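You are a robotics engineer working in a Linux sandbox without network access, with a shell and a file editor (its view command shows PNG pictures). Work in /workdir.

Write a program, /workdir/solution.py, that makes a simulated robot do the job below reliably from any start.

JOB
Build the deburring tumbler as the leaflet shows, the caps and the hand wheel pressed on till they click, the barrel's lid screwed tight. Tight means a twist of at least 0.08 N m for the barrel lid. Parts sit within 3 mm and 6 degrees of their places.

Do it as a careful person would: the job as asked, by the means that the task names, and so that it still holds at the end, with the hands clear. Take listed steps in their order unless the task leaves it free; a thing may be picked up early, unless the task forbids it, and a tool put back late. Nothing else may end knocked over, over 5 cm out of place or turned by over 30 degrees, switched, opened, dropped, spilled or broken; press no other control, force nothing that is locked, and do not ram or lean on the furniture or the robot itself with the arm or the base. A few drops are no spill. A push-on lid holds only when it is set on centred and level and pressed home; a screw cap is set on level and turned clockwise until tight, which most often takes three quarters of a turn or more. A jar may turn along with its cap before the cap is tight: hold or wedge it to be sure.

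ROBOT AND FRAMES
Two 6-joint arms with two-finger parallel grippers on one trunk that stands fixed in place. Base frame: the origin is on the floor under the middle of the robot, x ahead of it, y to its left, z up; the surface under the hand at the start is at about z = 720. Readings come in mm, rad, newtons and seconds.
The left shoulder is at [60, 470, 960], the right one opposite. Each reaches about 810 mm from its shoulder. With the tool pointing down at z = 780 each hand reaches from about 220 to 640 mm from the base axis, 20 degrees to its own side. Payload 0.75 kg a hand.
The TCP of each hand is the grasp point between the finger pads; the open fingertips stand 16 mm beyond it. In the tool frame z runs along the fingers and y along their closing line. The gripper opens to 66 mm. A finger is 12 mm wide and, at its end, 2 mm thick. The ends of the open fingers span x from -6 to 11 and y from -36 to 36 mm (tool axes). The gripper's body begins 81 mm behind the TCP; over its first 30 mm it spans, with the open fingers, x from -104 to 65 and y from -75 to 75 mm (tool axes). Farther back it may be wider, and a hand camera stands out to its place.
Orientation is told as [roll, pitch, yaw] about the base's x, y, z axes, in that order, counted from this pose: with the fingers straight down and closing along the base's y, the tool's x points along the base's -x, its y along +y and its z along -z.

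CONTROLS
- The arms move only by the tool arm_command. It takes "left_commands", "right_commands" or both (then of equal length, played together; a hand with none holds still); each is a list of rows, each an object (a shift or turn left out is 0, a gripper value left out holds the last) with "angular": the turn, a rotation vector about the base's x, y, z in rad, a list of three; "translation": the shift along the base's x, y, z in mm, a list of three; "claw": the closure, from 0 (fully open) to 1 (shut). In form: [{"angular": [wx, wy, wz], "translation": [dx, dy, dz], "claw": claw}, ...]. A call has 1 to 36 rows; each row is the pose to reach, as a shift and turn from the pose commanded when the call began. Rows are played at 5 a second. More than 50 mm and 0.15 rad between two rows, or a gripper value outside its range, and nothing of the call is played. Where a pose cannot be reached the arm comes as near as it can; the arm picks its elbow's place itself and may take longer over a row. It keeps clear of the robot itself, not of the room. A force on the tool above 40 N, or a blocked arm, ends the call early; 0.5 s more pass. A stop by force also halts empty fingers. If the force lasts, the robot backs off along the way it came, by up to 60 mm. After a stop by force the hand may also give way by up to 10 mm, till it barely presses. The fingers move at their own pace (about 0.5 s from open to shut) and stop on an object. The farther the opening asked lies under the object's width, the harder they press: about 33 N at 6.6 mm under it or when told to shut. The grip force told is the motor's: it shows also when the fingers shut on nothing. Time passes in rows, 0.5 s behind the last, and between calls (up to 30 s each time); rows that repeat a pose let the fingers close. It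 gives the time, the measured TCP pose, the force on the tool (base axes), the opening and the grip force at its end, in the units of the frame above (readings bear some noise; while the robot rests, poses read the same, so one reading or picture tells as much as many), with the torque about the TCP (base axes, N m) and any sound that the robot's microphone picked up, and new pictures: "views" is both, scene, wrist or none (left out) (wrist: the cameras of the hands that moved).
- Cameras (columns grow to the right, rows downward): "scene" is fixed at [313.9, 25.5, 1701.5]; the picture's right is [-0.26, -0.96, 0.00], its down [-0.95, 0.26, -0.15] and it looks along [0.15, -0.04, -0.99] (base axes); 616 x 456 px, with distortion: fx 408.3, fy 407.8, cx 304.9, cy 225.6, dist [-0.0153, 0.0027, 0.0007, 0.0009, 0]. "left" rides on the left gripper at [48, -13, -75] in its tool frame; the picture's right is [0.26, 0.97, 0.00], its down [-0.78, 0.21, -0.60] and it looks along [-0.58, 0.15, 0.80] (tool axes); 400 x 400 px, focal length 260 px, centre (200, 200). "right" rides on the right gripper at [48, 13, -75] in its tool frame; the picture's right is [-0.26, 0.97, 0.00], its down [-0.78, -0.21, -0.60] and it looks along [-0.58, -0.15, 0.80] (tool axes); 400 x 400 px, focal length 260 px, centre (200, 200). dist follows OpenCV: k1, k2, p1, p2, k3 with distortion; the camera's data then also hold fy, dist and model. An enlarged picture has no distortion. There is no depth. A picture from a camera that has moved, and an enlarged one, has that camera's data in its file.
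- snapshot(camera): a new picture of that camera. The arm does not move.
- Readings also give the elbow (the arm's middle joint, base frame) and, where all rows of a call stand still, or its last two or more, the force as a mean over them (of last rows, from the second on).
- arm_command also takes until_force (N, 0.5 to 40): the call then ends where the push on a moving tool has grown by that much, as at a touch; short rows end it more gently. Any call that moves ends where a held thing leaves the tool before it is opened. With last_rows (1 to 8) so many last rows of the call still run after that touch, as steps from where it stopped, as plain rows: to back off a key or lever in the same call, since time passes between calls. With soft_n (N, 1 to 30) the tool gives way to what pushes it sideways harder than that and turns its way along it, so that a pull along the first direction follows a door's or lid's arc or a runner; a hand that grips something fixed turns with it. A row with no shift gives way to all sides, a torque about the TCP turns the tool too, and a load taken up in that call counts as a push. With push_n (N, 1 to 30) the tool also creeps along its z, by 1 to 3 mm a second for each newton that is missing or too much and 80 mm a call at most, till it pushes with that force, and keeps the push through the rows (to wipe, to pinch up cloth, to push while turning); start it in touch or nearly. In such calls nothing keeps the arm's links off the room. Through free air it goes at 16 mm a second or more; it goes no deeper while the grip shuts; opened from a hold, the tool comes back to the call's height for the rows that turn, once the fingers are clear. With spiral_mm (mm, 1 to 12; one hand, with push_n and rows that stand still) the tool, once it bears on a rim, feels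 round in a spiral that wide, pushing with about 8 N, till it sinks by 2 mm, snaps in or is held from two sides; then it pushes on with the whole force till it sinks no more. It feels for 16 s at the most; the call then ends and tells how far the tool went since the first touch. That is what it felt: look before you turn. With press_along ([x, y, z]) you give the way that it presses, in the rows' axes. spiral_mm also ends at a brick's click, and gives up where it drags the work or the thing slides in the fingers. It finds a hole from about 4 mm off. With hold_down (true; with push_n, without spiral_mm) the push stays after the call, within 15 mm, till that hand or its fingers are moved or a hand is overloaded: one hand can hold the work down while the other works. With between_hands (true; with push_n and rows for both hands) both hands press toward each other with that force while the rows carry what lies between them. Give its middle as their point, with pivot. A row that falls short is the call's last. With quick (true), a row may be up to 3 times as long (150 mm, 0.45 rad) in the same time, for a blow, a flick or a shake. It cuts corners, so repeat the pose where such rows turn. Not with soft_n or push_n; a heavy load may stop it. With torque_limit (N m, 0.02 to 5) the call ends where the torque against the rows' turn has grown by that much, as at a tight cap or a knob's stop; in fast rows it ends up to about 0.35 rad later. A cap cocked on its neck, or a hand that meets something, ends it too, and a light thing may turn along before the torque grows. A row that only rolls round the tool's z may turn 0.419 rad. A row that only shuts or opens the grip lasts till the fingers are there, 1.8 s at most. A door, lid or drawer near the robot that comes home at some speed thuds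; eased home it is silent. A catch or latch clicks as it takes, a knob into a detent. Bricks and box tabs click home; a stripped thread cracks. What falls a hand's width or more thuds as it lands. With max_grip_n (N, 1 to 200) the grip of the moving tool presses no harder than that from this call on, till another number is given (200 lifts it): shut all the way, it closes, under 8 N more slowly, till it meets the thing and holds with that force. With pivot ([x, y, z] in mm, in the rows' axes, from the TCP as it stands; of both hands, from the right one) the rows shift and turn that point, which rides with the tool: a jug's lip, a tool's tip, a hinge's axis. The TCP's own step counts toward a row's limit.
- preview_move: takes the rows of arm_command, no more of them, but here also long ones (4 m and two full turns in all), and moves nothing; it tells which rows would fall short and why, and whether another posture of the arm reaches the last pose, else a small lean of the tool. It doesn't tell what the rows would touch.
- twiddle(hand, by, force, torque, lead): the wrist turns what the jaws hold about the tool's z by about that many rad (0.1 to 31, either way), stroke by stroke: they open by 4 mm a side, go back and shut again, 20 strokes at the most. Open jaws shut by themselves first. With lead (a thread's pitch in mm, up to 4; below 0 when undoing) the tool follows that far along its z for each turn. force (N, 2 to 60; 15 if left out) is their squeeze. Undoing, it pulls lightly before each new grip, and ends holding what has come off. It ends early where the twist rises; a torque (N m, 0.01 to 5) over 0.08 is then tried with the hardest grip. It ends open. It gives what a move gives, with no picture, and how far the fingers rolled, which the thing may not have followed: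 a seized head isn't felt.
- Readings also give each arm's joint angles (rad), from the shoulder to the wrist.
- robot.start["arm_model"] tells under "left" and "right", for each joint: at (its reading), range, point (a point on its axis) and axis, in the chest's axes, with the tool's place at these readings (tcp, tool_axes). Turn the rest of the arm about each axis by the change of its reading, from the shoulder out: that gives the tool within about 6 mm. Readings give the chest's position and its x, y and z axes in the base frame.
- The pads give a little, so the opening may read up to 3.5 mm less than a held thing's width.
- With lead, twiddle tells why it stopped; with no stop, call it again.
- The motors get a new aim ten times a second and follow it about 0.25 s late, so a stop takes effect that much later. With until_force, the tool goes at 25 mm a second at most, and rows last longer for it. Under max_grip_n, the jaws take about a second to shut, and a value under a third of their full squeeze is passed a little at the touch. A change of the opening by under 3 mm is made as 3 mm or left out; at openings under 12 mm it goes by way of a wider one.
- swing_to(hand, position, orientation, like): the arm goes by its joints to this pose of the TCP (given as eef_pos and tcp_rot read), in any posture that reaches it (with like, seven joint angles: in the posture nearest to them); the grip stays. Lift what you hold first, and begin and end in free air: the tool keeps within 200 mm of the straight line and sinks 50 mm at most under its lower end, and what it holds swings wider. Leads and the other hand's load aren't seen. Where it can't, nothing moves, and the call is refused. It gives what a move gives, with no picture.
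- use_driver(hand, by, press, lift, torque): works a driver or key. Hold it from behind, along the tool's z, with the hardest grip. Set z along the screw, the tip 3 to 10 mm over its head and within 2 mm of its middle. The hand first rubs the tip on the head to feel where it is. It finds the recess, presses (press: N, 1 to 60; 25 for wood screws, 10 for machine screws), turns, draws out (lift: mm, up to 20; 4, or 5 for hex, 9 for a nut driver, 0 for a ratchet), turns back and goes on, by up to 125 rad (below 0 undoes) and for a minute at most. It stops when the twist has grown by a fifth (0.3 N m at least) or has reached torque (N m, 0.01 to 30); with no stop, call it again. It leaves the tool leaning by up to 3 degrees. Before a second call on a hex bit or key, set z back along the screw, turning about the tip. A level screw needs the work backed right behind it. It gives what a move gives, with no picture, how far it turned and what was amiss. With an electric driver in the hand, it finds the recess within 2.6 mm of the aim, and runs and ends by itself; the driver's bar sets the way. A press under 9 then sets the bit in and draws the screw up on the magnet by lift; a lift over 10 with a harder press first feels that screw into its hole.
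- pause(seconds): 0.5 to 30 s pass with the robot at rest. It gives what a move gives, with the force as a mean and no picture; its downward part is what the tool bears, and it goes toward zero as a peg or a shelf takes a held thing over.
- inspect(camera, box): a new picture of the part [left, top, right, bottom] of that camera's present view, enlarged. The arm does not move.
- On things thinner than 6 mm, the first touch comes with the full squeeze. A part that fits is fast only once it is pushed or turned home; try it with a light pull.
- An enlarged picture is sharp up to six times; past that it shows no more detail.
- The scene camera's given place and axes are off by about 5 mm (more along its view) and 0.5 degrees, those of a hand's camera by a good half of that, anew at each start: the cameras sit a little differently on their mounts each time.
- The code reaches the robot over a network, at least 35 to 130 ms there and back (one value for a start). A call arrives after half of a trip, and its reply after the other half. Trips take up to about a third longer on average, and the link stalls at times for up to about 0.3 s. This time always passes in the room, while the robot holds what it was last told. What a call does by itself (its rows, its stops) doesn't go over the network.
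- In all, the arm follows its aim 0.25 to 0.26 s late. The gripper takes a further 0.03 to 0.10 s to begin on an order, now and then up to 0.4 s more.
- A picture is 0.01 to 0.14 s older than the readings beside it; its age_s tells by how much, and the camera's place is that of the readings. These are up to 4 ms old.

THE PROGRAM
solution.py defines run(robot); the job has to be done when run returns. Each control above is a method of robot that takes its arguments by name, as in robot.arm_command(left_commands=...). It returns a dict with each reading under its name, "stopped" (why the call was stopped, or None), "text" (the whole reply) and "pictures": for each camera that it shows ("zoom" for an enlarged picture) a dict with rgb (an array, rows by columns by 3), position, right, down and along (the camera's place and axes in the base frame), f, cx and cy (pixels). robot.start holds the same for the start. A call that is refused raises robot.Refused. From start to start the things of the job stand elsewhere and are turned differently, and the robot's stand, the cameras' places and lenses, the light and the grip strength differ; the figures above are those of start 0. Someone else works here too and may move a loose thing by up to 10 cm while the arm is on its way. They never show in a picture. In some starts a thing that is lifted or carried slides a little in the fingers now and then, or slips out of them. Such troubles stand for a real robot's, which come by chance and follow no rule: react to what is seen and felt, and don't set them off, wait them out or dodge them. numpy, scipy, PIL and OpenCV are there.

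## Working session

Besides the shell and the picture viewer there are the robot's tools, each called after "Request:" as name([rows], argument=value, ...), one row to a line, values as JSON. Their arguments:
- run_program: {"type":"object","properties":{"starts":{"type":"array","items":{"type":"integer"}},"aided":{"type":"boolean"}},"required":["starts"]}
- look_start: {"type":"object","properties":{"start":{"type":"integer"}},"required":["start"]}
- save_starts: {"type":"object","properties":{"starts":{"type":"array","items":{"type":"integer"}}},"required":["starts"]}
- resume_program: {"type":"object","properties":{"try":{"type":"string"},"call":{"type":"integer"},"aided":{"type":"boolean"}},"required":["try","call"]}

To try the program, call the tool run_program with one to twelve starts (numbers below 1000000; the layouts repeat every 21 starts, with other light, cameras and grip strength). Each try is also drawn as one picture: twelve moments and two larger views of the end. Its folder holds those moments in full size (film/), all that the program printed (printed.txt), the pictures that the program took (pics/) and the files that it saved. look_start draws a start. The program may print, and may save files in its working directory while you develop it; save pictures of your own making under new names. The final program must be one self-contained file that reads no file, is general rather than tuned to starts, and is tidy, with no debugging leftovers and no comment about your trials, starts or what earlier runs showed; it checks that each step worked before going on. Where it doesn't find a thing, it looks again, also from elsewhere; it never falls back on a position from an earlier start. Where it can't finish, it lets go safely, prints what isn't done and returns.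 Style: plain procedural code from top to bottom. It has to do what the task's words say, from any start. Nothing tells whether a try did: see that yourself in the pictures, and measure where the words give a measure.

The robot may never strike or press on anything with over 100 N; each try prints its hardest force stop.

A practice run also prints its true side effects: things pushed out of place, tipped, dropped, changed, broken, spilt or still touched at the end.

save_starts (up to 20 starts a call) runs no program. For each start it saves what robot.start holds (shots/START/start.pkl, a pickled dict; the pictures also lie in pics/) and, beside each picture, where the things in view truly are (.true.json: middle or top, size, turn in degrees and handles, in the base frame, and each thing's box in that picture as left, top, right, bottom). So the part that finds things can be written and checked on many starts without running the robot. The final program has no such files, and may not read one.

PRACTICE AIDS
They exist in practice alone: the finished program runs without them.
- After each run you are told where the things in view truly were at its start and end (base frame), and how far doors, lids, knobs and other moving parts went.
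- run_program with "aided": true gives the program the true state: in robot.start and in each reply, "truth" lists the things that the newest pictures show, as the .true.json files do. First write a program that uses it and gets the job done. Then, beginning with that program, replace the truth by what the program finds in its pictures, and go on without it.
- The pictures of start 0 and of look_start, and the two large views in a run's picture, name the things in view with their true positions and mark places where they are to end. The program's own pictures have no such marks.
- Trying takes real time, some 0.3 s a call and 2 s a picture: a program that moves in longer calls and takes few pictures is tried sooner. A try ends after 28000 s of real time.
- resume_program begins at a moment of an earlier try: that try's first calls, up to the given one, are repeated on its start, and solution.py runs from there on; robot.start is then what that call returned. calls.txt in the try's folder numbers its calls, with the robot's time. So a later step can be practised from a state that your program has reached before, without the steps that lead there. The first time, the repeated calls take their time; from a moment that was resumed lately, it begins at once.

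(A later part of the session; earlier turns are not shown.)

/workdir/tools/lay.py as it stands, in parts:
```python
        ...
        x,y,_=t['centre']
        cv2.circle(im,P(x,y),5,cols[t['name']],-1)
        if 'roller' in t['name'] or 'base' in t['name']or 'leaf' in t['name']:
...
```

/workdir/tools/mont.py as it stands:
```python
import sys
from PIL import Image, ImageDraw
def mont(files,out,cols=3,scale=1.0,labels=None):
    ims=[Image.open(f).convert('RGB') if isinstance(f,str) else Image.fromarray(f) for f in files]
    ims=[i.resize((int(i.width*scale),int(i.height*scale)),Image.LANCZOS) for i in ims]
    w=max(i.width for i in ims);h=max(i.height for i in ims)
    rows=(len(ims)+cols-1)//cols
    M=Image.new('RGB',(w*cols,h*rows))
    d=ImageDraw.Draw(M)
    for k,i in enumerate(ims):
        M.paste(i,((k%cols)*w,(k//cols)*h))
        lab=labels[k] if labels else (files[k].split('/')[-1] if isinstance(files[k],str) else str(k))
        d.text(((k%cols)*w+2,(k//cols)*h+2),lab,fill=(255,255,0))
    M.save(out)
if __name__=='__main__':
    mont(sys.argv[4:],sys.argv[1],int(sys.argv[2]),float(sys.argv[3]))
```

View /workdir/v/a.png

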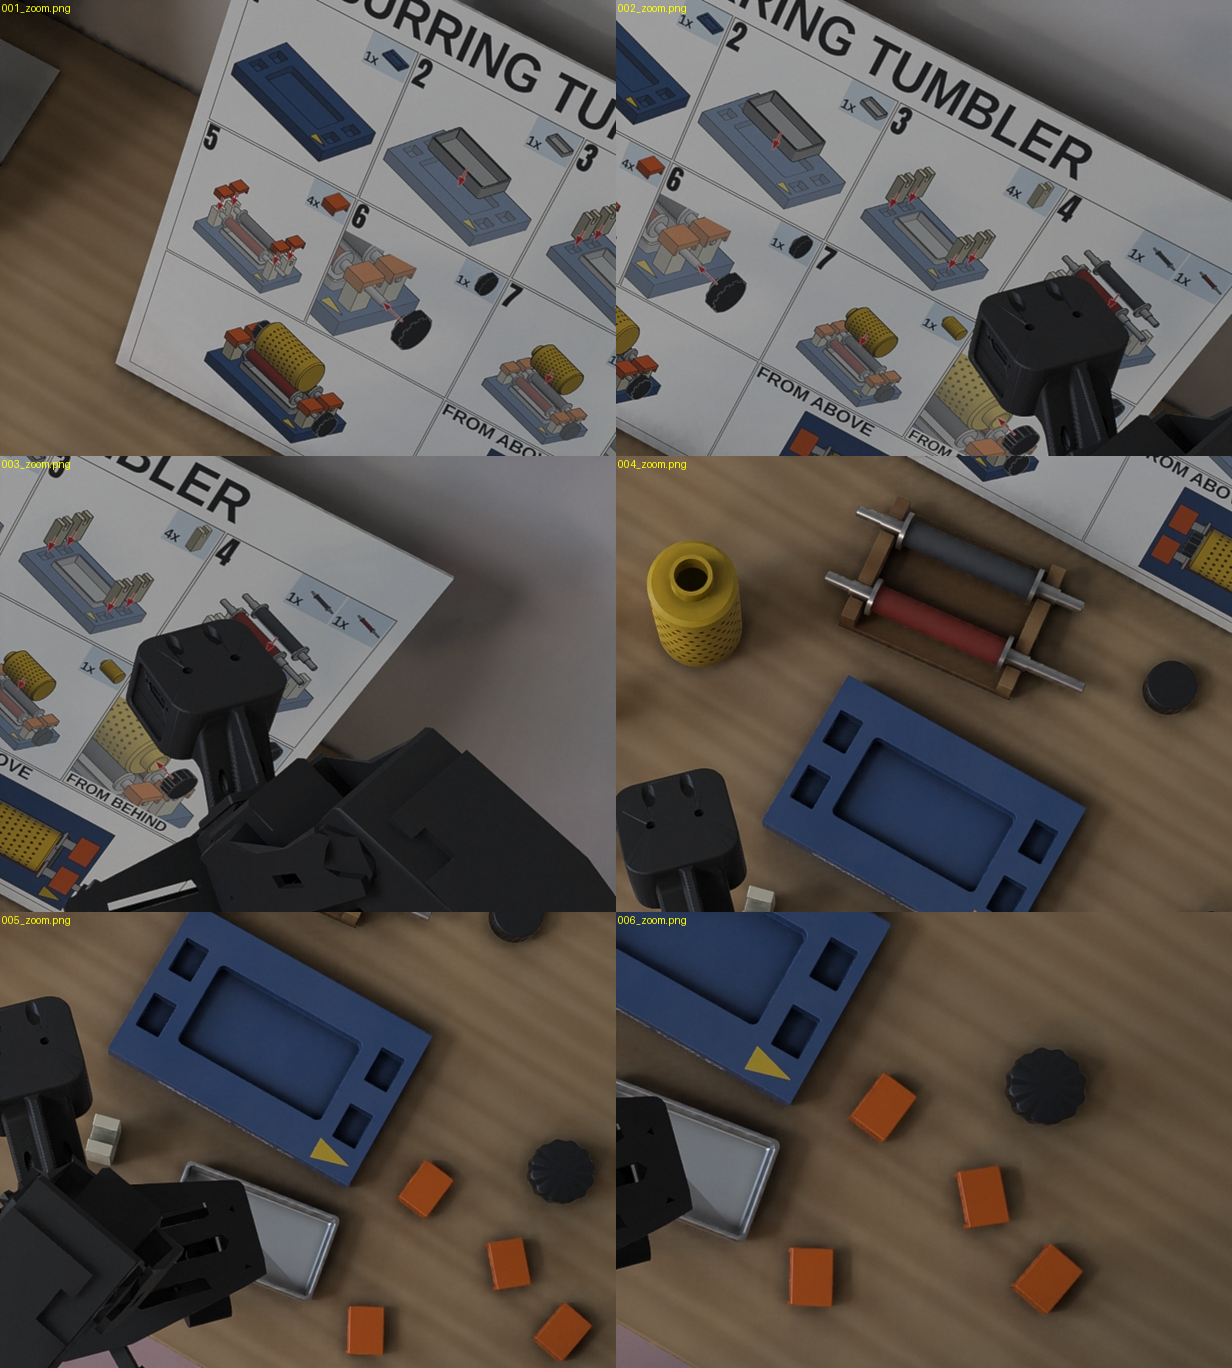

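Request:
run_program(starts=[0])

```text
start 0: the program ran to its end; ended at 3 s after 8 calls; force stops 0; side effects: none; picture: runs/003_start0/film.png
truly, at the start (base frame, mm): chip pan middle [379.0, -64.0, 730.0], turned -126.0 degrees; bearing block middle [683.0, 98.0, 743.0], turned -109.0 degrees; bearing block middle [523.0, 125.0, 743.0], turned -179.0 degrees; bearing block middle [619.0, 89.0, 743.0], turned -125.0 degrees; bearing block middle [457.0, 10.0, 743.0], turned -121.0 degrees; drive roller middle [603.0, -161.0, 740.0], turned 140.0 degrees; idle roller middle [648.0, -185.0, 740.0], turned 140.0 degrees; tumbler barrel middle [656.0, -2.0, 769.0], turned 37.0 degrees; bearing cap middle [267.0, -239.0, 726.0], turned -147.0 degrees; bearing cap middle [300.0, -119.0, 726.0], turned -108.0 degrees; bearing cap middle [317.0, -218.0, 726.0], turned -96.0 degrees; bearing cap middle [376.0, -181.0, 726.0], turned -143.0 degrees; hand wheel middle [364.0, -267.0, 729.0], turned 16.0 degrees; barrel lid middle [534.0, -291.0, 727.0], turned 32.0 degrees; tumbler base middle [491.0, -110.0, 730.0], turned -135.0 degrees; leaflet middle [710.0, -328.0, 853.0], turned -135.0 degrees
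truly, at the end (base frame, mm): chip pan middle [379.0, -64.0, 730.0], turned -126.0 degrees; bearing block middle [683.0, 98.0, 743.0], turned -109.0 degrees; bearing block middle [523.0, 125.0, 743.0], turned -179.0 degrees; bearing block middle [619.0, 89.0, 743.0], turned -125.0 degrees; bearing block middle [457.0, 10.0, 743.0], turned -121.0 degrees; drive roller middle [603.0, -161.0, 740.0], turned 140.0 degrees; idle roller middle [648.0, -185.0, 740.0], turned 140.0 degrees; tumbler barrel middle [656.0, -2.0, 769.0], turned 37.0 degrees; bearing cap middle [267.0, -239.0, 726.0], turned -147.0 degrees; bearing cap middle [300.0, -119.0, 726.0], turned -108.0 degrees; bearing cap middle [317.0, -218.0, 726.0], turned -96.0 degrees; bearing cap middle [376.0, -181.0, 726.0], turned -143.0 degrees; hand wheel middle [364.0, -267.0, 729.0], turned 16.0 degrees; barrel lid middle [534.0, -291.0, 727.0], turned 32.0 degrees; buckle prong middle [672.0, 205.0, 726.0], turned -122.0 degrees; buckle prong middle [716.0, 289.0, 726.0], turned -144.0 degrees
clock: 2.2
left_eef_pos: [349.7, 274.7, 981.6]
left_tcp_rot: [0.01, 0.017, -0.003]
left_contact_force: [7.7, -5.3, 1.5]
left_wrist_torque: [0.14, 0.16, -0.02]
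left_grip_width: 66.0
left_grip_force: 0.0
left_joint angles: [0.593, 0.014, 0.0, 1.82, 0.002, 1.33, 0.588]
left_elbow: [113.1, 434.0, 1259.0]
right_eef_pos: [279.2, -452.9, 1021.5]
right_tcp_rot: [-0.004, 0.003, 0.002]
right_contact_force: [5.9, 0.6, 2.5]
right_wrist_torque: [0.1, -0.21, -0.02]
right_grip_width: 66.0
right_grip_force: 0.0
right_joint angles: [0.08, -0.452, 0.0, 2.138, -0.003, 1.459, 0.077]
right_elbow: [-17.0, -475.9, 1256.0]
left joints allow a turn about the tool's z of: [3.491, -2.443]
right joints allow a turn about the tool's z of: [2.967, -3.142]
chest position: [-0.0, 0.1, 960.0]
chest axes: [[1.0, 0.0, 0.0], [0.0, 1.0, 0.0], [0.0, 0.0, 1.0]]
```

```bash
cd /workdir; sed -i "s/cols\[t\['name'\]\]/cols.get(t['name'],(200,230,200))/g" tools/lay.py; python3 tools/lay.py | cut -c1-420 | tail -n +9; grep -h -o '{"name": "roller rest[^}]*}' shots/*/pics/*.true.json | head -3; python3 tools/mont.py v/b.png 2 1.3 runs/003_start0/pics/00[2-8]_zoom.png; ls runs/003_start0/pics
```

```text
4 16 cam [ 372.4   48.2 1705.1] 494 (456, 616, 3) [ 0.0583 -0.0901 -0.9942] base [491.0, -110.0, 730.0] -135.0 L [279.0, 74.5, 1056.5] R [423.7, -268.0, 989.5] [-0.0, 0.1, 960.0]
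     [('panc', 39, -145, -2), ('blocb', -263, -81, -19), ('blocb', -142, -140, 18), ('blocb', -210, -86, 15), ('blocb', -159, -75, 28), ('rolld', -82, 112, -86), ('rolli', -97, 161, -86), ('barrt', -183, 19, -165), ('capb', 249, -37, -16), ('capb', 144, -138, 16), ('capb', 197, -74, 36), ('capb', 140, -9, 4), ('wheeh', 66, 140, -169), ('lidb', 176, 74, 169), ('baset', 0, 0, 0), ('leafl', 2, 301, -1)]
5 16 cam [ 278.   241.6 1672.8] 479 (456, 616, 3) [ 0.1607 -0.3372 -0.9276] base [491.0, -110.0, 730.0] -135.0 L [346.4, 64.2, 1013.5] R [368.1, -194.8, 1017.6] [-0.0, -0.0, 960.1]
     [('panc', -40, -132, 1), ('blocb', -234, -133, 20), ('blocb', -169, -130, -8), ('blocb', -237, -82, -2), ('blocb', -155, -84, 6), ('rolld', -28, 107, -88), ('rolli', -41, 156, -88), ('barrt', -206, 29, -148), ('capb', 208, -140, -9), ('capb', 132, -162, 11), ('capb', 186, -46, 20), ('capb', 115, -89, -13), ('wheeh', 110, 121, -150), ('lidb', 225, 24, -149), ('baset', 0, 0, 0), ('restr', -40, 130, 2)]
6 16 cam [ 415.1  142.8 1683.5] 432 (456, 616, 3) [ 0.0295 -0.2149 -0.9762] base [491.0, -110.0, 730.0] -135.0 L [343.4, 76.9, 995.8] R [366.1, -200.7, 1032.8] [-0.2, -0.2, 959.9]
     [('panc', -11, -115, 12), ('blocb', -120, -77, 8), ('blocb', -192, -132, 2), ('blocb', -239, -52, 13), ('blocb', -135, -5, 6), ('rolld', 8, 114, -85), ('rolli', -6, 163, -85), ('barrt', -158, 65, 169), ('capb', 255, -84, 12), ('capb', 79, -121, 38), ('capb', 184, -67, -6), ('capb', 130, -74, -33), ('wheeh', 156, 21, -166), ('lidb', 222, 14, -154), ('baset', 0, 0, 0), ('restr', -4, 137, 5)]
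7 16 cam [ 369.    67.6 1706.5] 470 (456, 616, 3) [ 0.1098 -0.0993 -0.989 ] base [491.0, -110.0, 730.0] -135.0 L [336.6, 104.0, 994.2] R [356.2, -278.0, 973.9] [-0.1, -0.3, 959.9]
     [('panc', -51, -142, -5), ('blocb', -253, -106, 23), ('blocb', -193, -125, 3), ('blocb', -251, -45, -15), ('blocb', -175, -43, 0), ('rolld', 14, 116, -76), ('rolli', -7, 161, -76), ('barrt', -145, 96, 157), ('capb', 238, -79, -8), ('capb', 65, -115, 17), ('capb', 190, -93, -25), ('capb', 182, -43, -7), ('wheeh', 187, 23, -170), ('lidb', 222, 93, 169), ('baset', 0, 0, 0), ('restr', -1, 137, 14)]
8 16 cam [ 400.1   89.  1705.4] 404 (456, 616, 3) [ 0.0481 -0.1142 -0.9923] base [491.0, -110.0, 730.0] -135.0 L [338.3, 99.8, 993.0] R [360.1, -210.3, 1039.8] [0.1, 0.0, 959.7]
     [('panc', -44, -122, 2), ('blocb', -255, -103, -11), ('blocb', -135, -149, 1), ('blocb', -209, -135, -26), ('blocb', -198, -67, -20), ('rolld', -68, 96, -88), ('rolli', -81, 146, -88), ('barrt', -162, 11, 166), ('capb', 229, -122, -5), ('capb', 56, -152, -15), ('capb', 212, 69, 16), ('capb', 144, -83, -20), ('wheeh', 172, 11, 162), ('lidb', 113, 146, 166), ('baset', 0, 0, 0), ('restr', -80, 120, 2)]
9 16 cam [ 573.   228.3 1673. ] 542 (456, 616, 3) [-0.1669 -0.3038 -0.938 ] base [491.0, -110.0, 730.0] -135.0 L [346.9, 62.9, 1030.4] R [358.1, -214.7, 1051.6] [-0.0, 0.0, 960.0]
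     [('panc', 31, -132, -14), ('blocb', -213, -104, -25), ('blocb', -108, -159, -4), ('blocb', -127, -50, 8), ('blocb', -151, 42, -22), ('rolld', -61, 96, -94), ('rolli', -68, 147, -94), ('barrt', -217, 4, 170), ('capb', 258, -91, 0), ('capb', 168, -156, 43), ('capb', 240, -9, 13), ('capb', 147, -54, -15), ('wheeh', 154, 23, -159), ('lidb', 226, 92, 167), ('baset', 0, 0, 0), ('restr', -70, 122, -4)]
10 16 cam [ -70.3  348.9 2339.6] 603 (456, 616, 3) [ 0.3159 -0.2432 -0.9171] base [491.0, -110.0, 730.0] -135.0 L [343.1, 79.0, 993.6] R [381.8, -300.1, 965.2] [-0.1, 0.1, 960.1]
     [('panc', 28, -129, 13), ('blocb', -129, -161, -2), ('blocb', -159, -15, -23), ('blocb', -200, -115, 45), ('blocb', -140, -118, 27), ('rolld', -65, 112, -99), ('rolli', -69, 164, -99), ('barrt', -243, 4, -162), ('capb', 205, -160, -6), ('capb', 152, -151, 8), ('capb', 167, -9, -20), ('capb', 132, -77, 7), ('wheeh', 103, 95, 179), ('lidb', 233, 77, 163), ('baset', 0, 0, 0), ('leafl', 0, 309, 0)]
11 16 cam [ 116.2  245.7 1981.1] 603 (456, 616, 3) [ 0.2647 -0.2443 -0.9329] base [491.0, -110.0, 730.0] -135.0 L [350.9, 32.0, 993.7] R [350.0, -283.6, 1035.8] [0.1, -0.0, 959.9]
     [('panc', -29, -132, 11), ('blocb', -121, -137, 34), ('blocb', -202, -120, 0), ('blocb', -212, -74, 24), ('blocb', -118, -72, -1), ('rolld', 8, 117, -81), ('rolli', -9, 165, -81), ('barrt', -144, 68, 151), ('capb', 84, -132, -30), ('capb', 173, -140, -21), ('capb', 132, 12, -25), ('capb', 175, -77, 11), ('wheeh', 199, 4, 171), ('lidb', 165, 91, -152), ('baset', 0, 0, 0), ('restr', -5, 140, 9)]
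12 16 cam [ 408.5  241.9 1887.1] 603 (456, 616, 3) [ 0.0153 -0.2977 -0.9545] base [491.0, -110.0, 730.0] -135.0 L [371.8, 651.3, 953.8] R [358.2, -215.1, 1035.6] [0.1, 0.2, 960.1]
     [('panc', -71, -120, -1), ('blocb', -268, -59, 26), ('blocb', -174, -133, 19), ('blocb', -125, -14, 15), ('blocb', -130, 26, 8), ('rolld', 11, 100, -93), ('rolli', 2, 151, -93), ('barrt', -186, 97, -149), ('capb', 195, -109, -29), ('capb', 115, -124, -13), ('capb', 245, -55, -32), ('capb', 144, -76, -5), ('wheeh', 156, 8, -159), ('lidb', 185, 138, -168), ('baset', 0, 0, 0), ('restr', 1, 125, -3)]
13 16 cam [ 444.7  114.3 1706.8] 430 (456, 616, 3) [-0.0222 -0.1452 -0.9892] base [491.0, -110.0, 730.0] -135.0 L [345.6, 67.0, 960.6] R [414.2, -228.5, 999.2] [-0.0, 0.0, 960.0]
     [('panc', 11, -121, -9), ('blocb', -263, -150, 39), ('blocb', -177, -154, -13), ('blocb', -248, -86, 15), ('blocb', -200, -92, 30), ('rolld', -74, 115, -73), ('rolli', -99, 159, -73), ('barrt', -217, 31, 162), ('capb', 261, -96, 10), ('capb', 98, -161, -1), ('capb', 164, -144, -18), ('capb', 105, -105, -27), ('wheeh', 209, 12, 173), ('lidb', 168, 143, -159), ('baset', 0, 0, 0), ('leafl', 0, 309, 0)]
14 16 cam [ 241.5  178.  1686.2] 480 (456, 616, 3) [ 0.2512 -0.181  -0.9509] base [491.0, -110.0, 730.0] -135.0 L [349.1, 44.5, 1001.8] R [403.3, -275.0, 972.8] [0.0, -0.0, 960.2]
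     [('panc', -41, -115, 6), ('blocb', -267, -12, -25), ('blocb', -136, -146, 1), ('blocb', -245, -129, 24), ('blocb', -189, -93, -27), ('rolld', 36, 103, -84), ('rolli', 20, 152, -84), ('barrt', -140, 45, 174), ('capb', 207, -152, -2), ('capb', 103, -136, 30), ('capb', 180, -61, -9), ('capb', 124, -43, -23), ('wheeh', 182, 21, 170), ('lidb', 205, 131, -171), ('restr', 23, 126, 6), ('baset', 0, 0, 0)]
15 16 cam [ 503.3  187.8 1683.4] 510 (456, 616, 3) [-0.0865 -0.2489 -0.9647] base [491.0, -110.0, 730.0] -135.0 L [345.8, 69.5, 1029.5] R [363.4, -204.5, 1039.1] [0.2, -0.2, 960.0]
     [('panc', -82, -143, 2), ('blocb', -276, -40, -24), ('blocb', -193, -158, -17), ('blocb', -198, -108, 9), ('blocb', -168, 12, -34), ('rolld', -68, 113, -75), ('rolli', -91, 158, -75), ('barrt', -235, 27, 171), ('capb', 191, -130, 13), ('capb', 135, -138, 31), ('capb', 248, -43, -30), ('capb', 47, -98, -10), ('wheeh', 165, 12, -150), ('lidb', 94, 162, 155), ('baset', 0, 0, 0), ('restr', -85, 133, 15)]
{"name": "roller rest", "centre": [594.0, -205.0, 731.0], "size": [124.0, 90.0, 22.0], "yaw": -126.0, "tilt": 0, "foot_top_z": [720.0, 742.0]}
{"name": "roller rest", "centre": [594.0, -205.0, 731.0], "size": [124.0, 90.0, 22.0], "yaw": -126.0, "tilt": 0, "foot_top_z": [720.0, 742.0], "box": [237, 157, 324, 224]}
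{"name": "roller rest", "centre": [594.0, -205.0, 731.0], "size": [124.0, 90.0, 22.0], "yaw": -126.0, "tilt": 0, "foot_top_z": [720.0, 742.0], "box": [279, 140, 337, 185]}
000_left.json
000_left.png
000_right.json
000_right.png
000_scene.json
000_scene.png
001_left.json
001_left.png
001_right.json
001_right.png
001_scene.json
001_scene.png
002_zoom.json
002_zoom.png
003_zoom.json
003_zoom.png
004_zoom.json
004_zoom.png
005_zoom.json
005_zoom.png
006_zoom.json
006_zoom.png
007_zoom.json
007_zoom.png
008_zoom.json
008_zoom.pngTraceback (most recent call last):
  File "/workdir/tools/lay.py", line 10, in <module>
    b=[t for t in T if t['name']=='tumbler base'][0]
      ~~~~~~~~~~~~~~~~~~~~~~~~~~~~~~~~~~~~~~~~~~~^^^
IndexError: list index out of range
```

View /workdir/v/a.png

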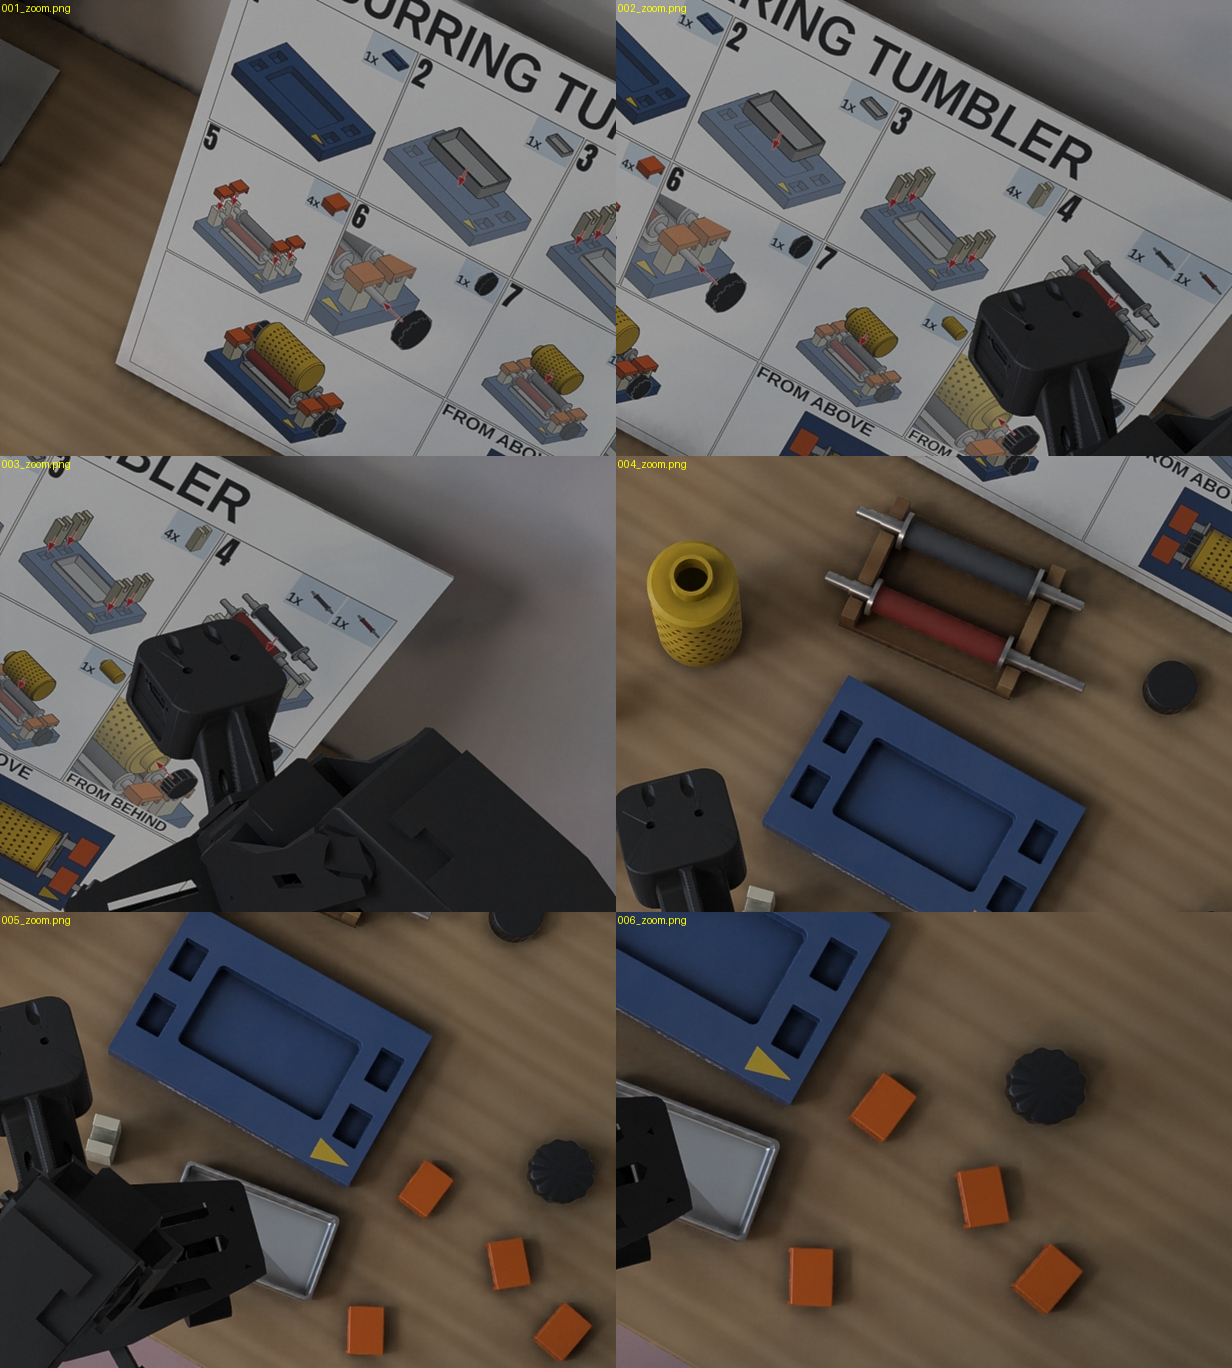

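View /workdir/v/b.png

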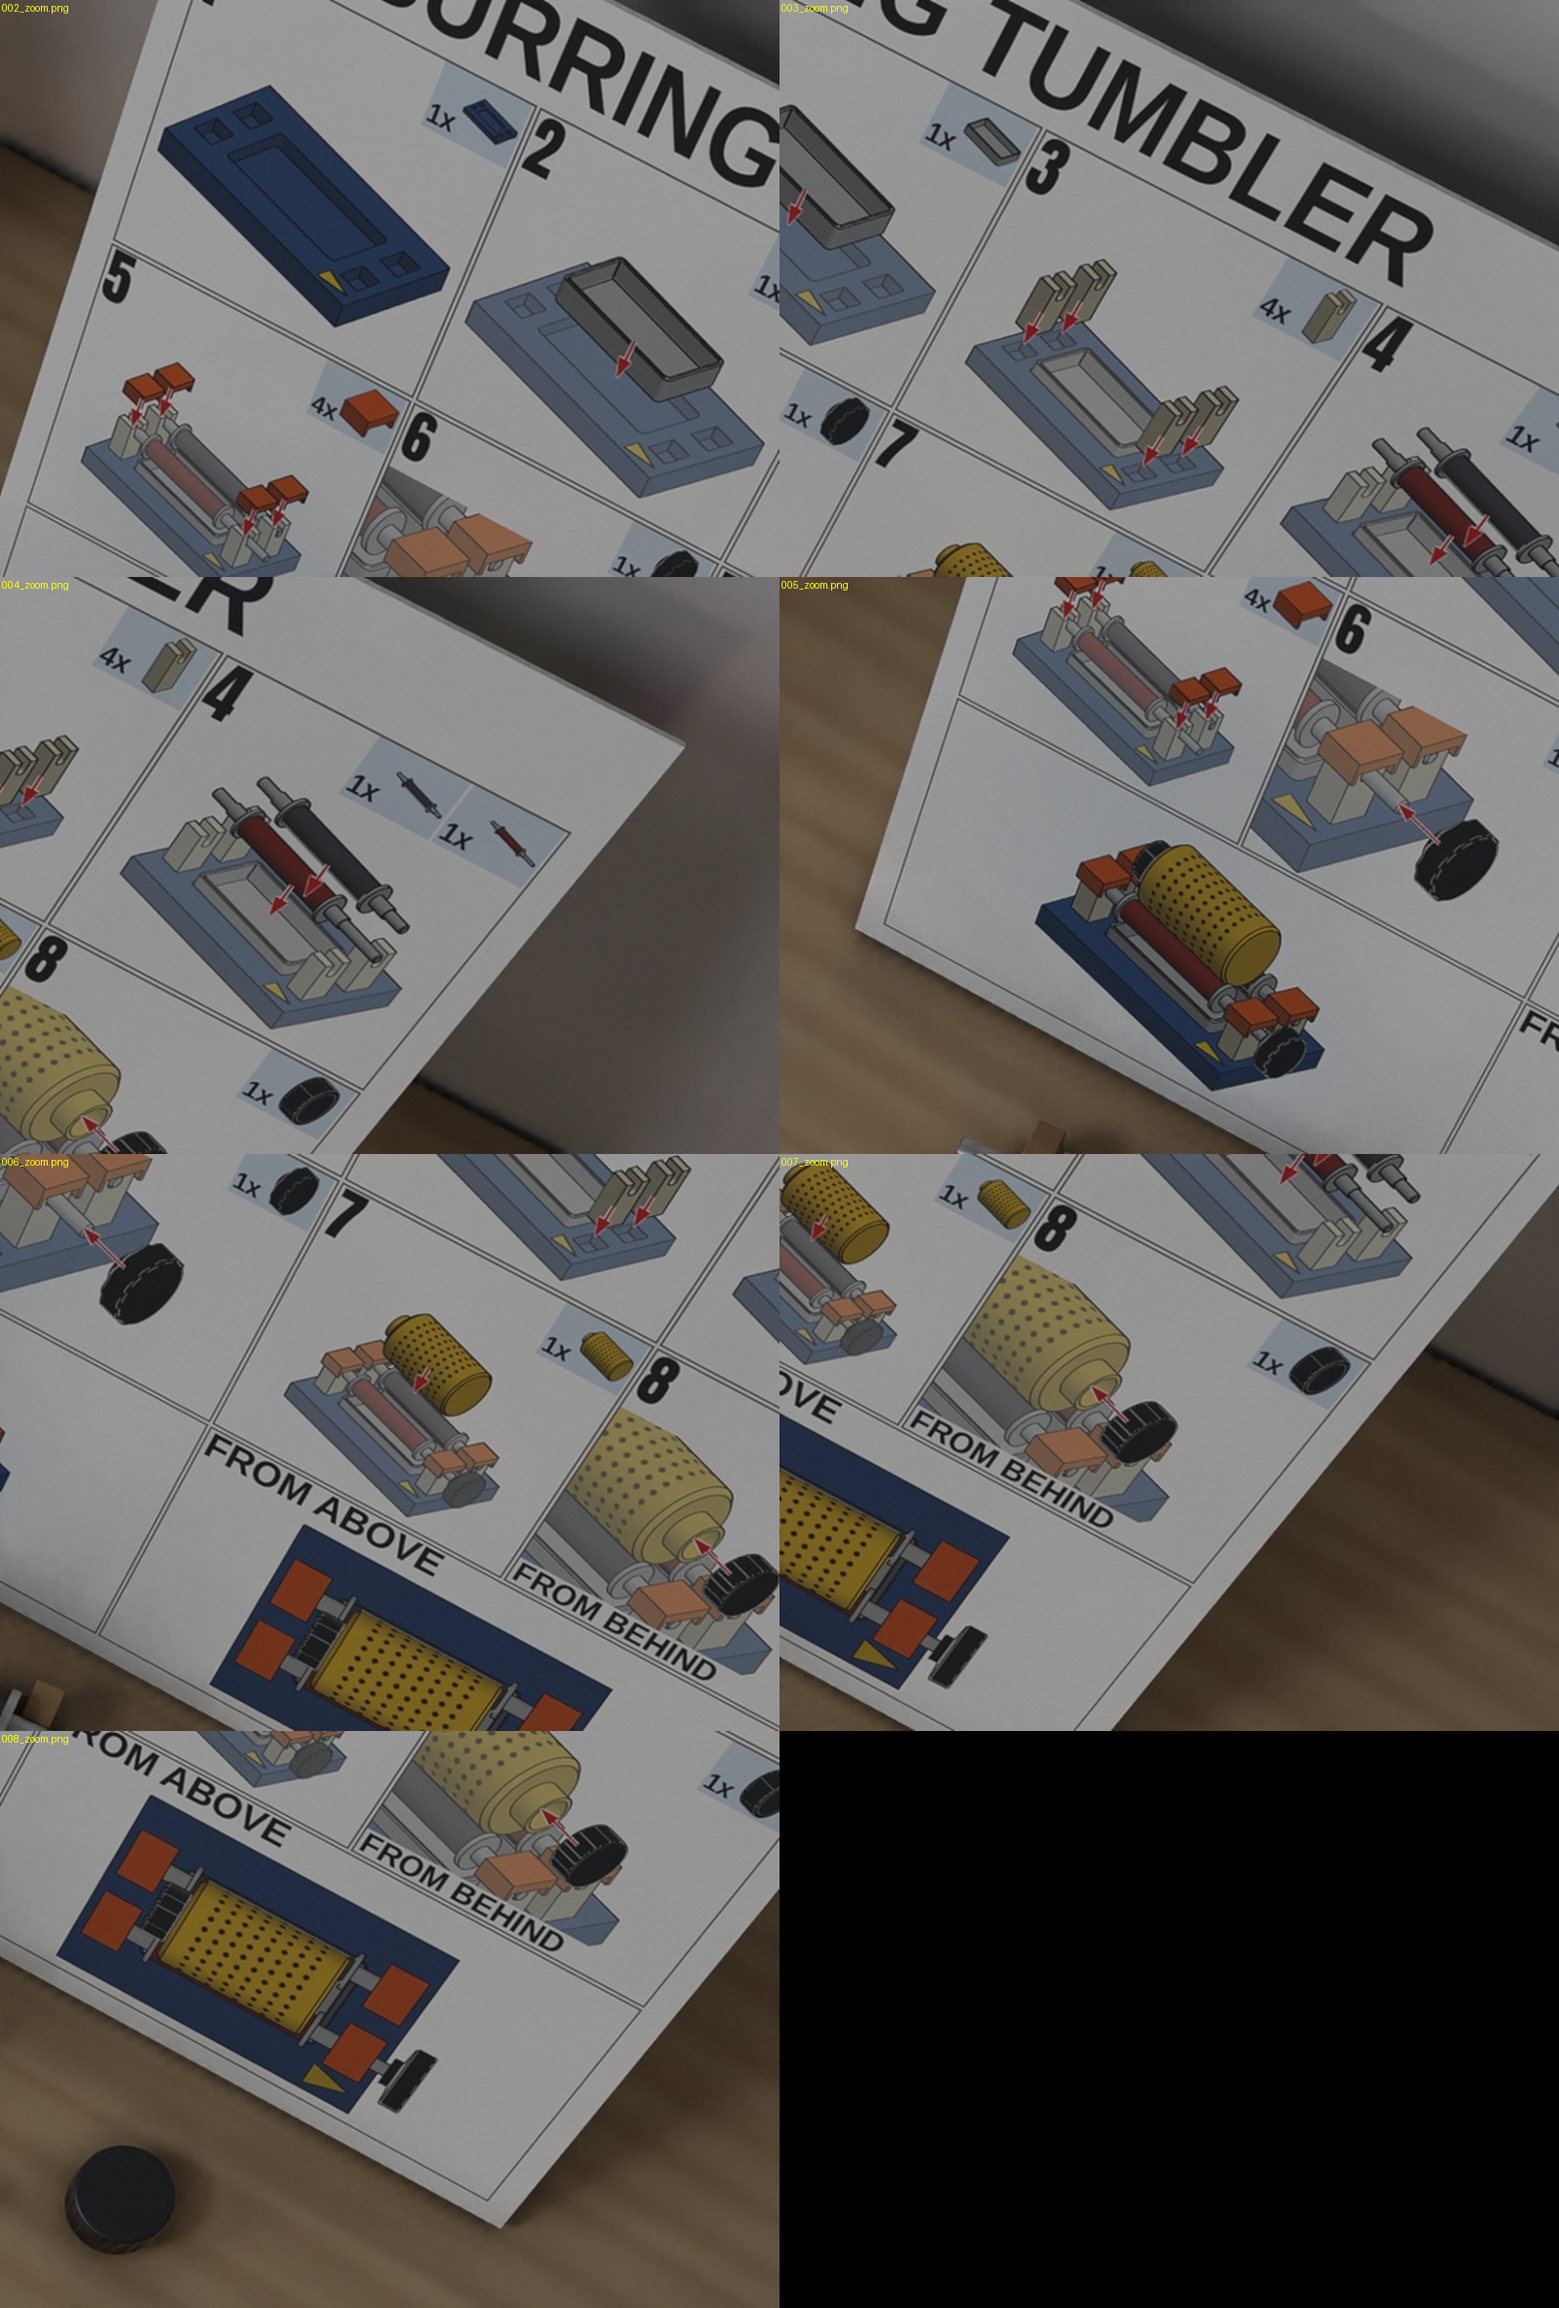

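```bash
cd /workdir; cat > tools/lay.py <<'E'
import json,pickle,numpy as np,glob
import cv2
im=np.full((800,900,3),255,np.uint8)
cols={'chip pan':(128,128,128),'bearing block':(0,160,0),'drive roller':(0,0,255),'idle roller':(60,60,60),'tumbler barrel':(0,200,200),'bearing cap':(0,120,255),'hand wheel':(255,0,255),'barrel lid':(0,0,0),'tumbler base':(255,0,0),'leaflet':(200,200,200)}
def P(x,y): return (int(400-y),int(850-x))
ALL={}
for s in range(20):
    T=[]
    for f in glob.glob(f'shots/{s}/pics/*.true.json'):
        for t in json.load(open(f))['things']:
            t.pop('box')
            if t not in T: T.append(t)
    ALL[s]=T
    st=pickle.load(open(f'shots/{s}/start.pkl','rb'))
    c=st['pictures']['scene']
    if s>15: print(s,'cam',c['position'],round(c['f']),c['along'],[(t['centre'],t['yaw']) for t in T if t['name']=='tumbler base'],st['left_eef_pos'],st['right_eef_pos'])
    for t in T:
        x,y,_=t['centre']
        cv2.circle(im,P(x,y),5,cols.get(t['name'],(200,230,200)),-1)
        if t['name'] in('tumbler base','leaflet'):
            a=t['yaw'];w,h,_=t['size']
            p=cv2.boxPoints(((x,y),(w,h),a))
            cv2.polylines(im,[np.array([P(*q) for q in p])],True,cols[t['name']],1)
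for y in (470,-470):
    for r in (600,700,780): cv2.circle(im,P(60,y),r,(0,0,0),1)
cv2.imwrite('v/lay.png',im)
pickle.dump(ALL,open('truth0.pkl','wb'))
for n in cols:
    d=[(round(np.hypot(t['centre'][0]-60,t['centre'][1]-470)),round(np.hypot(t['centre'][0]-60,t['centre'][1]+470))) for s in ALL for t in ALL[s] if t['name']==n]
    print(n,len(d),'L',min(a for a,b in d),max(a for a,b in d),'R',min(b for a,b in d),max(b for a,b in d),'worst best',max(min(a) for a in d))
    if 'barrel' in n and 'lid' not in n: print(d)
print(set(t['name'] for s in ALL for t in ALL[s]))
E
python3 tools/lay.py
```

```text
Traceback (most recent call last):
  File "/workdir/tools/lay.py", line 11, in <module>
    t.pop('box')
    ~~~~~^^^^^^^
KeyError: 'box'
```

View /workdir/v/lay.png

```text
The path /workdir/v/lay.png does not exist. Please provide a valid path.
```

```bash
cd /workdir; sed -i "s/t.pop('box')/t.pop('box',0)/" tools/lay.py; python3 tools/lay.py
```

```text
16 cam [ 501.5  208.2 1675.9] 480 [-0.0809 -0.279  -0.9569] [] [283.4, 55.0, 1062.1] [403.9, -314.5, 1004.4]
17 cam [ 230.   264.3 2025.6] 603 [ 0.1687 -0.2466 -0.9543] [([491.0, -110.0, 730.0], -135.0)] [335.4, 107.1, 982.5] [357.8, -262.2, 1050.7]
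18 cam [ 420.2  304.3 1889. ] 603 [ 0.0072 -0.304  -0.9527] [([491.0, -110.0, 730.0], -135.0)] [369.7, 658.4, 1031.2] [412.0, -252.4, 981.8]
19 cam [ 477.9  271.1 1671.1] 552 [ 0.0584 -0.3711 -0.9267] [([491.0, -110.0, 730.0], -135.0)] [343.2, 80.6, 1034.7] [392.3, -311.2, 959.2]
chip pan 20 L 572 622 R 515 649 worst best 603
bearing block 80 L 553 759 R 623 843 worst best 730
drive roller 20 L 808 841 R 538 667 worst best 667
idle roller 20 L 858 891 R 555 691 worst best 691
tumbler barrel 20 L 721 834 R 687 804 worst best 760
[(760, 758), (735, 739), (738, 711), (808, 732), (738, 746), (751, 770), (782, 727), (812, 720), (728, 725), (728, 778), (732, 804), (784, 714), (817, 760), (754, 781), (761, 706), (754, 799), (721, 717), (737, 750), (729, 774), (834, 687)]
bearing cap 80 L 578 846 R 301 514 worst best 514
hand wheel 20 L 757 872 R 356 528 worst best 528
barrel lid 20 L 776 914 R 333 511 worst best 511
tumbler base 19 L 723 723 R 562 562 worst best 562
leaflet 7 L 1007 1029 R 624 665 worst best 665
{'idle roller', 'barrel lid', 'chip pan', 'roller rest', 'bearing block', 'hand wheel', 'leaflet', 'buckle prong', 'drive roller', 'tumbler base', 'tumbler barrel', 'bearing cap'}
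```

View /workdir/v/lay.png

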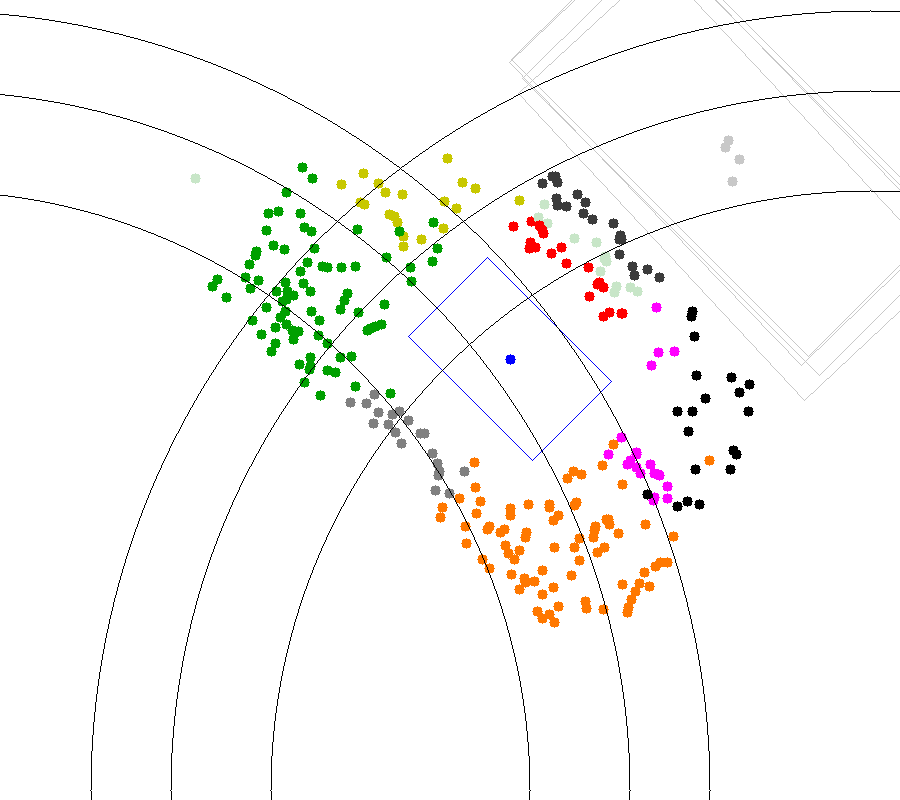

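```bash
cd /workdir; cat > solution.py <<'E'
import numpy as np, os, pickle, time, sys
from scipy.spatial.transform import Rotation as Rot
def run(robot):
    print(os.getcwd(), sys.version, os.cpu_count())
    s=robot.start
    r=robot.arm_command(right_commands=[{'translation':[-15*i,-25*i,0]} for i in range(1,9)],left_commands=[{'translation':[0,35*i,0]} for i in range(1,9)],views='scene')
    print({k:v for k,v in r.items() if k not in('text','pictures','truth')})
    c=r['pictures']['scene']
    def pr(p):
        d=np.array(p)-c['position']; z=d@c['along']
        return c['cx']+c['f']*(d@c['right'])/z, c['cy']+c['f']*(d@c['down'])/z
    for t in s['truth']:
        if t['name'] in('leaflet','buckle prong'): continue
        u,v=pr(t['centre'])
        k=1.0 if t['name'] not in('tumbler base',) else 1.3
        robot.inspect(camera='scene',box=[int(u-51*k),int(v-38*k),int(u+51*k),int(v+38*k)])
    print(robot.preview_move(right_commands=[{'translation':[500,400,-200]}])['text'])
E
```

```text
(no output)
```

Request:
run_program(starts=[1,19], aided=true)

```text
start 1: the program ran to its end; ended at 3 s after 17 calls; force stops 0; side effects: none; picture: runs/004_start1/film.png
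truly, at the start (base frame, mm): chip pan middle [417.0, -24.0, 730.0], turned -139.0 degrees; bearing block middle [493.0, 60.0, 743.0], turned -160.0 degrees; bearing block middle [559.0, 113.0, 743.0], turned -155.0 degrees; bearing block middle [637.0, 132.0, 743.0], turned -101.0 degrees; bearing block middle [538.0, 42.0, 743.0], turned -110.0 degrees; drive roller middle [602.0, -129.0, 740.0], turned 135.0 degrees; idle roller middle [645.0, -157.0, 740.0], turned 135.0 degrees; tumbler barrel middle [628.0, 3.0, 769.0], turned 65.0 degrees; bearing cap middle [288.0, -267.0, 726.0], turned -162.0 degrees; bearing cap middle [324.0, -89.0, 726.0], turned -145.0 degrees; bearing cap middle [239.0, -137.0, 726.0], turned -129.0 degrees; bearing cap middle [331.0, -206.0, 726.0], turned -167.0 degrees; hand wheel middle [390.0, -230.0, 729.0], turned 65.0 degrees; barrel lid middle [475.0, -296.0, 727.0], turned 62.0 degrees; leaflet middle [669.0, -332.0, 853.0], turned -137.0 degrees; tumbler base middle [491.0, -110.0, 730.0], turned -135.0 degrees
truly, at the end (base frame, mm): chip pan middle [417.0, -24.0, 730.0], turned -139.0 degrees; bearing block middle [493.0, 60.0, 743.0], turned -160.0 degrees; bearing block middle [559.0, 113.0, 743.0], turned -155.0 degrees; bearing block middle [637.0, 132.0, 743.0], turned -101.0 degrees; bearing block middle [538.0, 42.0, 743.0], turned -110.0 degrees; drive roller middle [602.0, -129.0, 740.0], turned 135.0 degrees; idle roller middle [645.0, -157.0, 740.0], turned 135.0 degrees; tumbler barrel middle [628.0, 3.0, 769.0], turned 65.0 degrees; bearing cap middle [288.0, -267.0, 726.0], turned -162.0 degrees; bearing cap middle [324.0, -89.0, 726.0], turned -145.0 degrees; bearing cap middle [239.0, -137.0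, 726.0], turned -129.0 degrees; bearing cap middle [331.0, -206.0, 726.0], turned -167.0 degrees; hand wheel middle [390.0, -230.0, 729.0], turned 65.0 degrees; barrel lid middle [475.0, -296.0, 727.0], turned 62.0 degrees
/workdir/runs/004_start1 3.13.15 (main, Aug  5 2026, 12:25:43) [GCC 15.3.0] 2
{'stopped': None, 'clock': 2.2, 'left_eef_pos': [336.5, 383.8, 1032.0], 'left_tcp_rot': [0.007, 0.019, -0.002], 'left_contact_force': [6.3, -2.5, 3.2], 'left_wrist_torque': [0.16, 0.23, 0.02], 'left_grip_width': 66.0, 'left_grip_force': 0.1, 'left_joint angles': [0.304, -0.209, 0.0, 1.894, -0.002, 1.478, 0.3], 'left_elbow': [56.0, 471.0, 1266.0], 'right_eef_pos': [298.6, -511.1, 1040.6], 'right_tcp_rot': [0.004, 0.009, 0.002], 'right_contact_force': [5.0, -0.6, 1.9], 'right_wrist_torque': [0.04, -0.28, -0.01], 'right_grip_width': 66.0, 'right_grip_force': 0.1, 'right_joint angles': [-0.173, -0.377, 0.0, 2.016, 0.002, 1.511, -0.175], 'right_elbow': [6.0, -461.0, 1261.2], "left joints allow a turn about the tool's z of": [3.316, -2.618], "right joints allow a turn about the tool's z of": [3.142, -2.793], 'chest position': [-0.0, -0.1, 960.1], 'chest axes': [[1.0, 0.0, 0.0], [0.0, 1.0, 0.0], [0.0, 0.0, 1.0]]}
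right hand would fall short: row 1 (row 1: the arm is stretched; short by 256.0 mm and 0.0 rad; no clear posture reaches the last pose from here)

start 19: the program ran to its end; ended at 4 s after 18 calls; force stops 0; side effects: none; picture: runs/004_start19/film.png
truly, at the start (base frame, mm): chip pan middle [387.0, -37.0, 730.0], turned -126.0 degrees; bearing block middle [570.0, 142.0, 743.0], turned -109.0 degrees; bearing block middle [621.0, 43.0, 743.0], turned -113.0 degrees; bearing block middle [526.0, 19.0, 743.0], turned -115.0 degrees; bearing block middle [464.0, 45.0, 743.0], turned -141.0 degrees; drive roller middle [537.0, -221.0, 740.0], turned 136.0 degrees; idle roller middle [581.0, -247.0, 740.0], turned 136.0 degrees; tumbler barrel middle [650.0, -119.0, 769.0], turned 59.0 degrees; bearing cap middle [264.0, -249.0, 726.0], turned -147.0 degrees; bearing cap middle [313.0, -125.0, 726.0], turned -119.0 degrees; bearing cap middle [303.0, -204.0, 726.0], turned -146.0 degrees; bearing cap middle [345.0, -174.0, 726.0], turned -145.0 degrees; hand wheel middle [396.0, -208.0, 729.0], turned 43.0 degrees; barrel lid middle [381.0, -295.0, 727.0], turned 42.0 degrees; roller rest middle [563.0, -230.0, 731.0], turned -134.0 degrees; tumbler base middle [491.0, -110.0, 730.0], turned -135.0 degrees
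truly, at the end (base frame, mm): chip pan middle [387.0, -37.0, 730.0], turned -126.0 degrees; bearing block middle [570.0, 142.0, 743.0], turned -109.0 degrees; bearing block middle [621.0, 43.0, 743.0], turned -113.0 degrees; bearing block middle [526.0, 19.0, 743.0], turned -115.0 degrees; bearing block middle [464.0, 45.0, 743.0], turned -141.0 degrees; drive roller middle [537.0, -221.0, 740.0], turned 136.0 degrees; idle roller middle [581.0, -247.0, 740.0], turned 136.0 degrees; tumbler barrel middle [650.0, -119.0, 769.0], turned 59.0 degrees; bearing cap middle [264.0, -249.0, 726.0], turned -147.0 degrees; bearing cap middle [313.0, -125.0, 726.0], turned -119.0 degrees; bearing cap middle [303.0, -204.0, 726.0], turned -146.0 degrees; bearing cap middle [345.0, -174.0, 726.0], turned -145.0 degrees; hand wheel middle [396.0, -208.0, 729.0], turned 43.0 degrees; barrel lid middle [381.0, -295.0, 727.0], turned 42.0 degrees
/workdir/runs/004_start19 3.13.15 (main, Aug  5 2026, 12:25:43) [GCC 15.3.0] 2
{'stopped': None, 'clock': 2.3, 'left_eef_pos': [343.7, 360.8, 1036.6], 'left_tcp_rot': [0.005, 0.023, -0.002], 'left_contact_force': [8.5, -4.0, 4.1], 'left_wrist_torque': [0.04, 0.27, 0.0], 'left_grip_width': 66.1, 'left_grip_force': 0.0, 'left_joint angles': [0.367, -0.162, 0.0, 1.833, 0.002, 1.496, 0.363], 'left_elbow': [68.9, 466.0, 1266.0], 'right_eef_pos': [274.4, -510.8, 962.4], 'right_tcp_rot': [0.009, 0.007, 0.001], 'right_contact_force': [6.3, -1.1, 0.5], 'right_wrist_torque': [-0.01, -0.18, 0.0], 'right_grip_width': 66.1, 'right_grip_force': 0.1, 'right_joint angles': [-0.194, -0.407, 0.0, 2.306, 0.007, 1.251, -0.199], 'right_elbow': [-2.9, -458.3, 1259.0], "left joints allow a turn about the tool's z of": [3.316, -2.618], "right joints allow a turn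 about the tool's z of": [3.142, -2.793], 'chest position': [-0.0, -0.1, 960.0], 'chest axes': [[1.0, 0.0, 0.0], [0.0, 1.0, 0.0], [0.0, 0.0, 1.0]]}
right hand would fall short: row 1 (row 1: joint 2 at its end (1 is at the shoulder); short by 213.0 mm and 0.0 rad; no clear posture reaches the last pose from here)
```

```bash
cd /workdir; ls runs/004_start1/pics | tr '\n' ' '; python3 - <<'E'
import sys; sys.path.insert(0,'tools')
from mont import mont
from PIL import Image
import numpy as np,glob
fs=sorted(glob.glob('runs/004_start1/pics/*_zoom.png'))
A=[np.array(Image.open(f).convert('RGB')) for f in fs]
sel=[0,5,6,7,len(A)-1]
mont([A[i] for i in [0,5,7,len(A)-1]],'v/a.png',2,1.3)
mont([A[i][228-90:228+90,308-90:308+90] for i in [1,2,3,4,8,9,10,11,12,13]],'v/b.png',5,1.8)
E
```

```text
000_left.json 000_left.png 000_right.json 000_right.png 000_scene.json 000_scene.png 001_scene.json 001_scene.png 002_zoom.json 002_zoom.png 003_zoom.json 003_zoom.png 004_zoom.json 004_zoom.png 005_zoom.json 005_zoom.png 006_zoom.json 006_zoom.png 007_zoom.json 007_zoom.png 008_zoom.json 008_zoom.png 009_zoom.json 009_zoom.png 010_zoom.json 010_zoom.png 011_zoom.json 011_zoom.png 012_zoom.json 012_zoom.png 013_zoom.json 013_zoom.png 014_zoom.json 014_zoom.png 015_zoom.json 015_zoom.png 016_zoom.json 016_zoom.png 
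```

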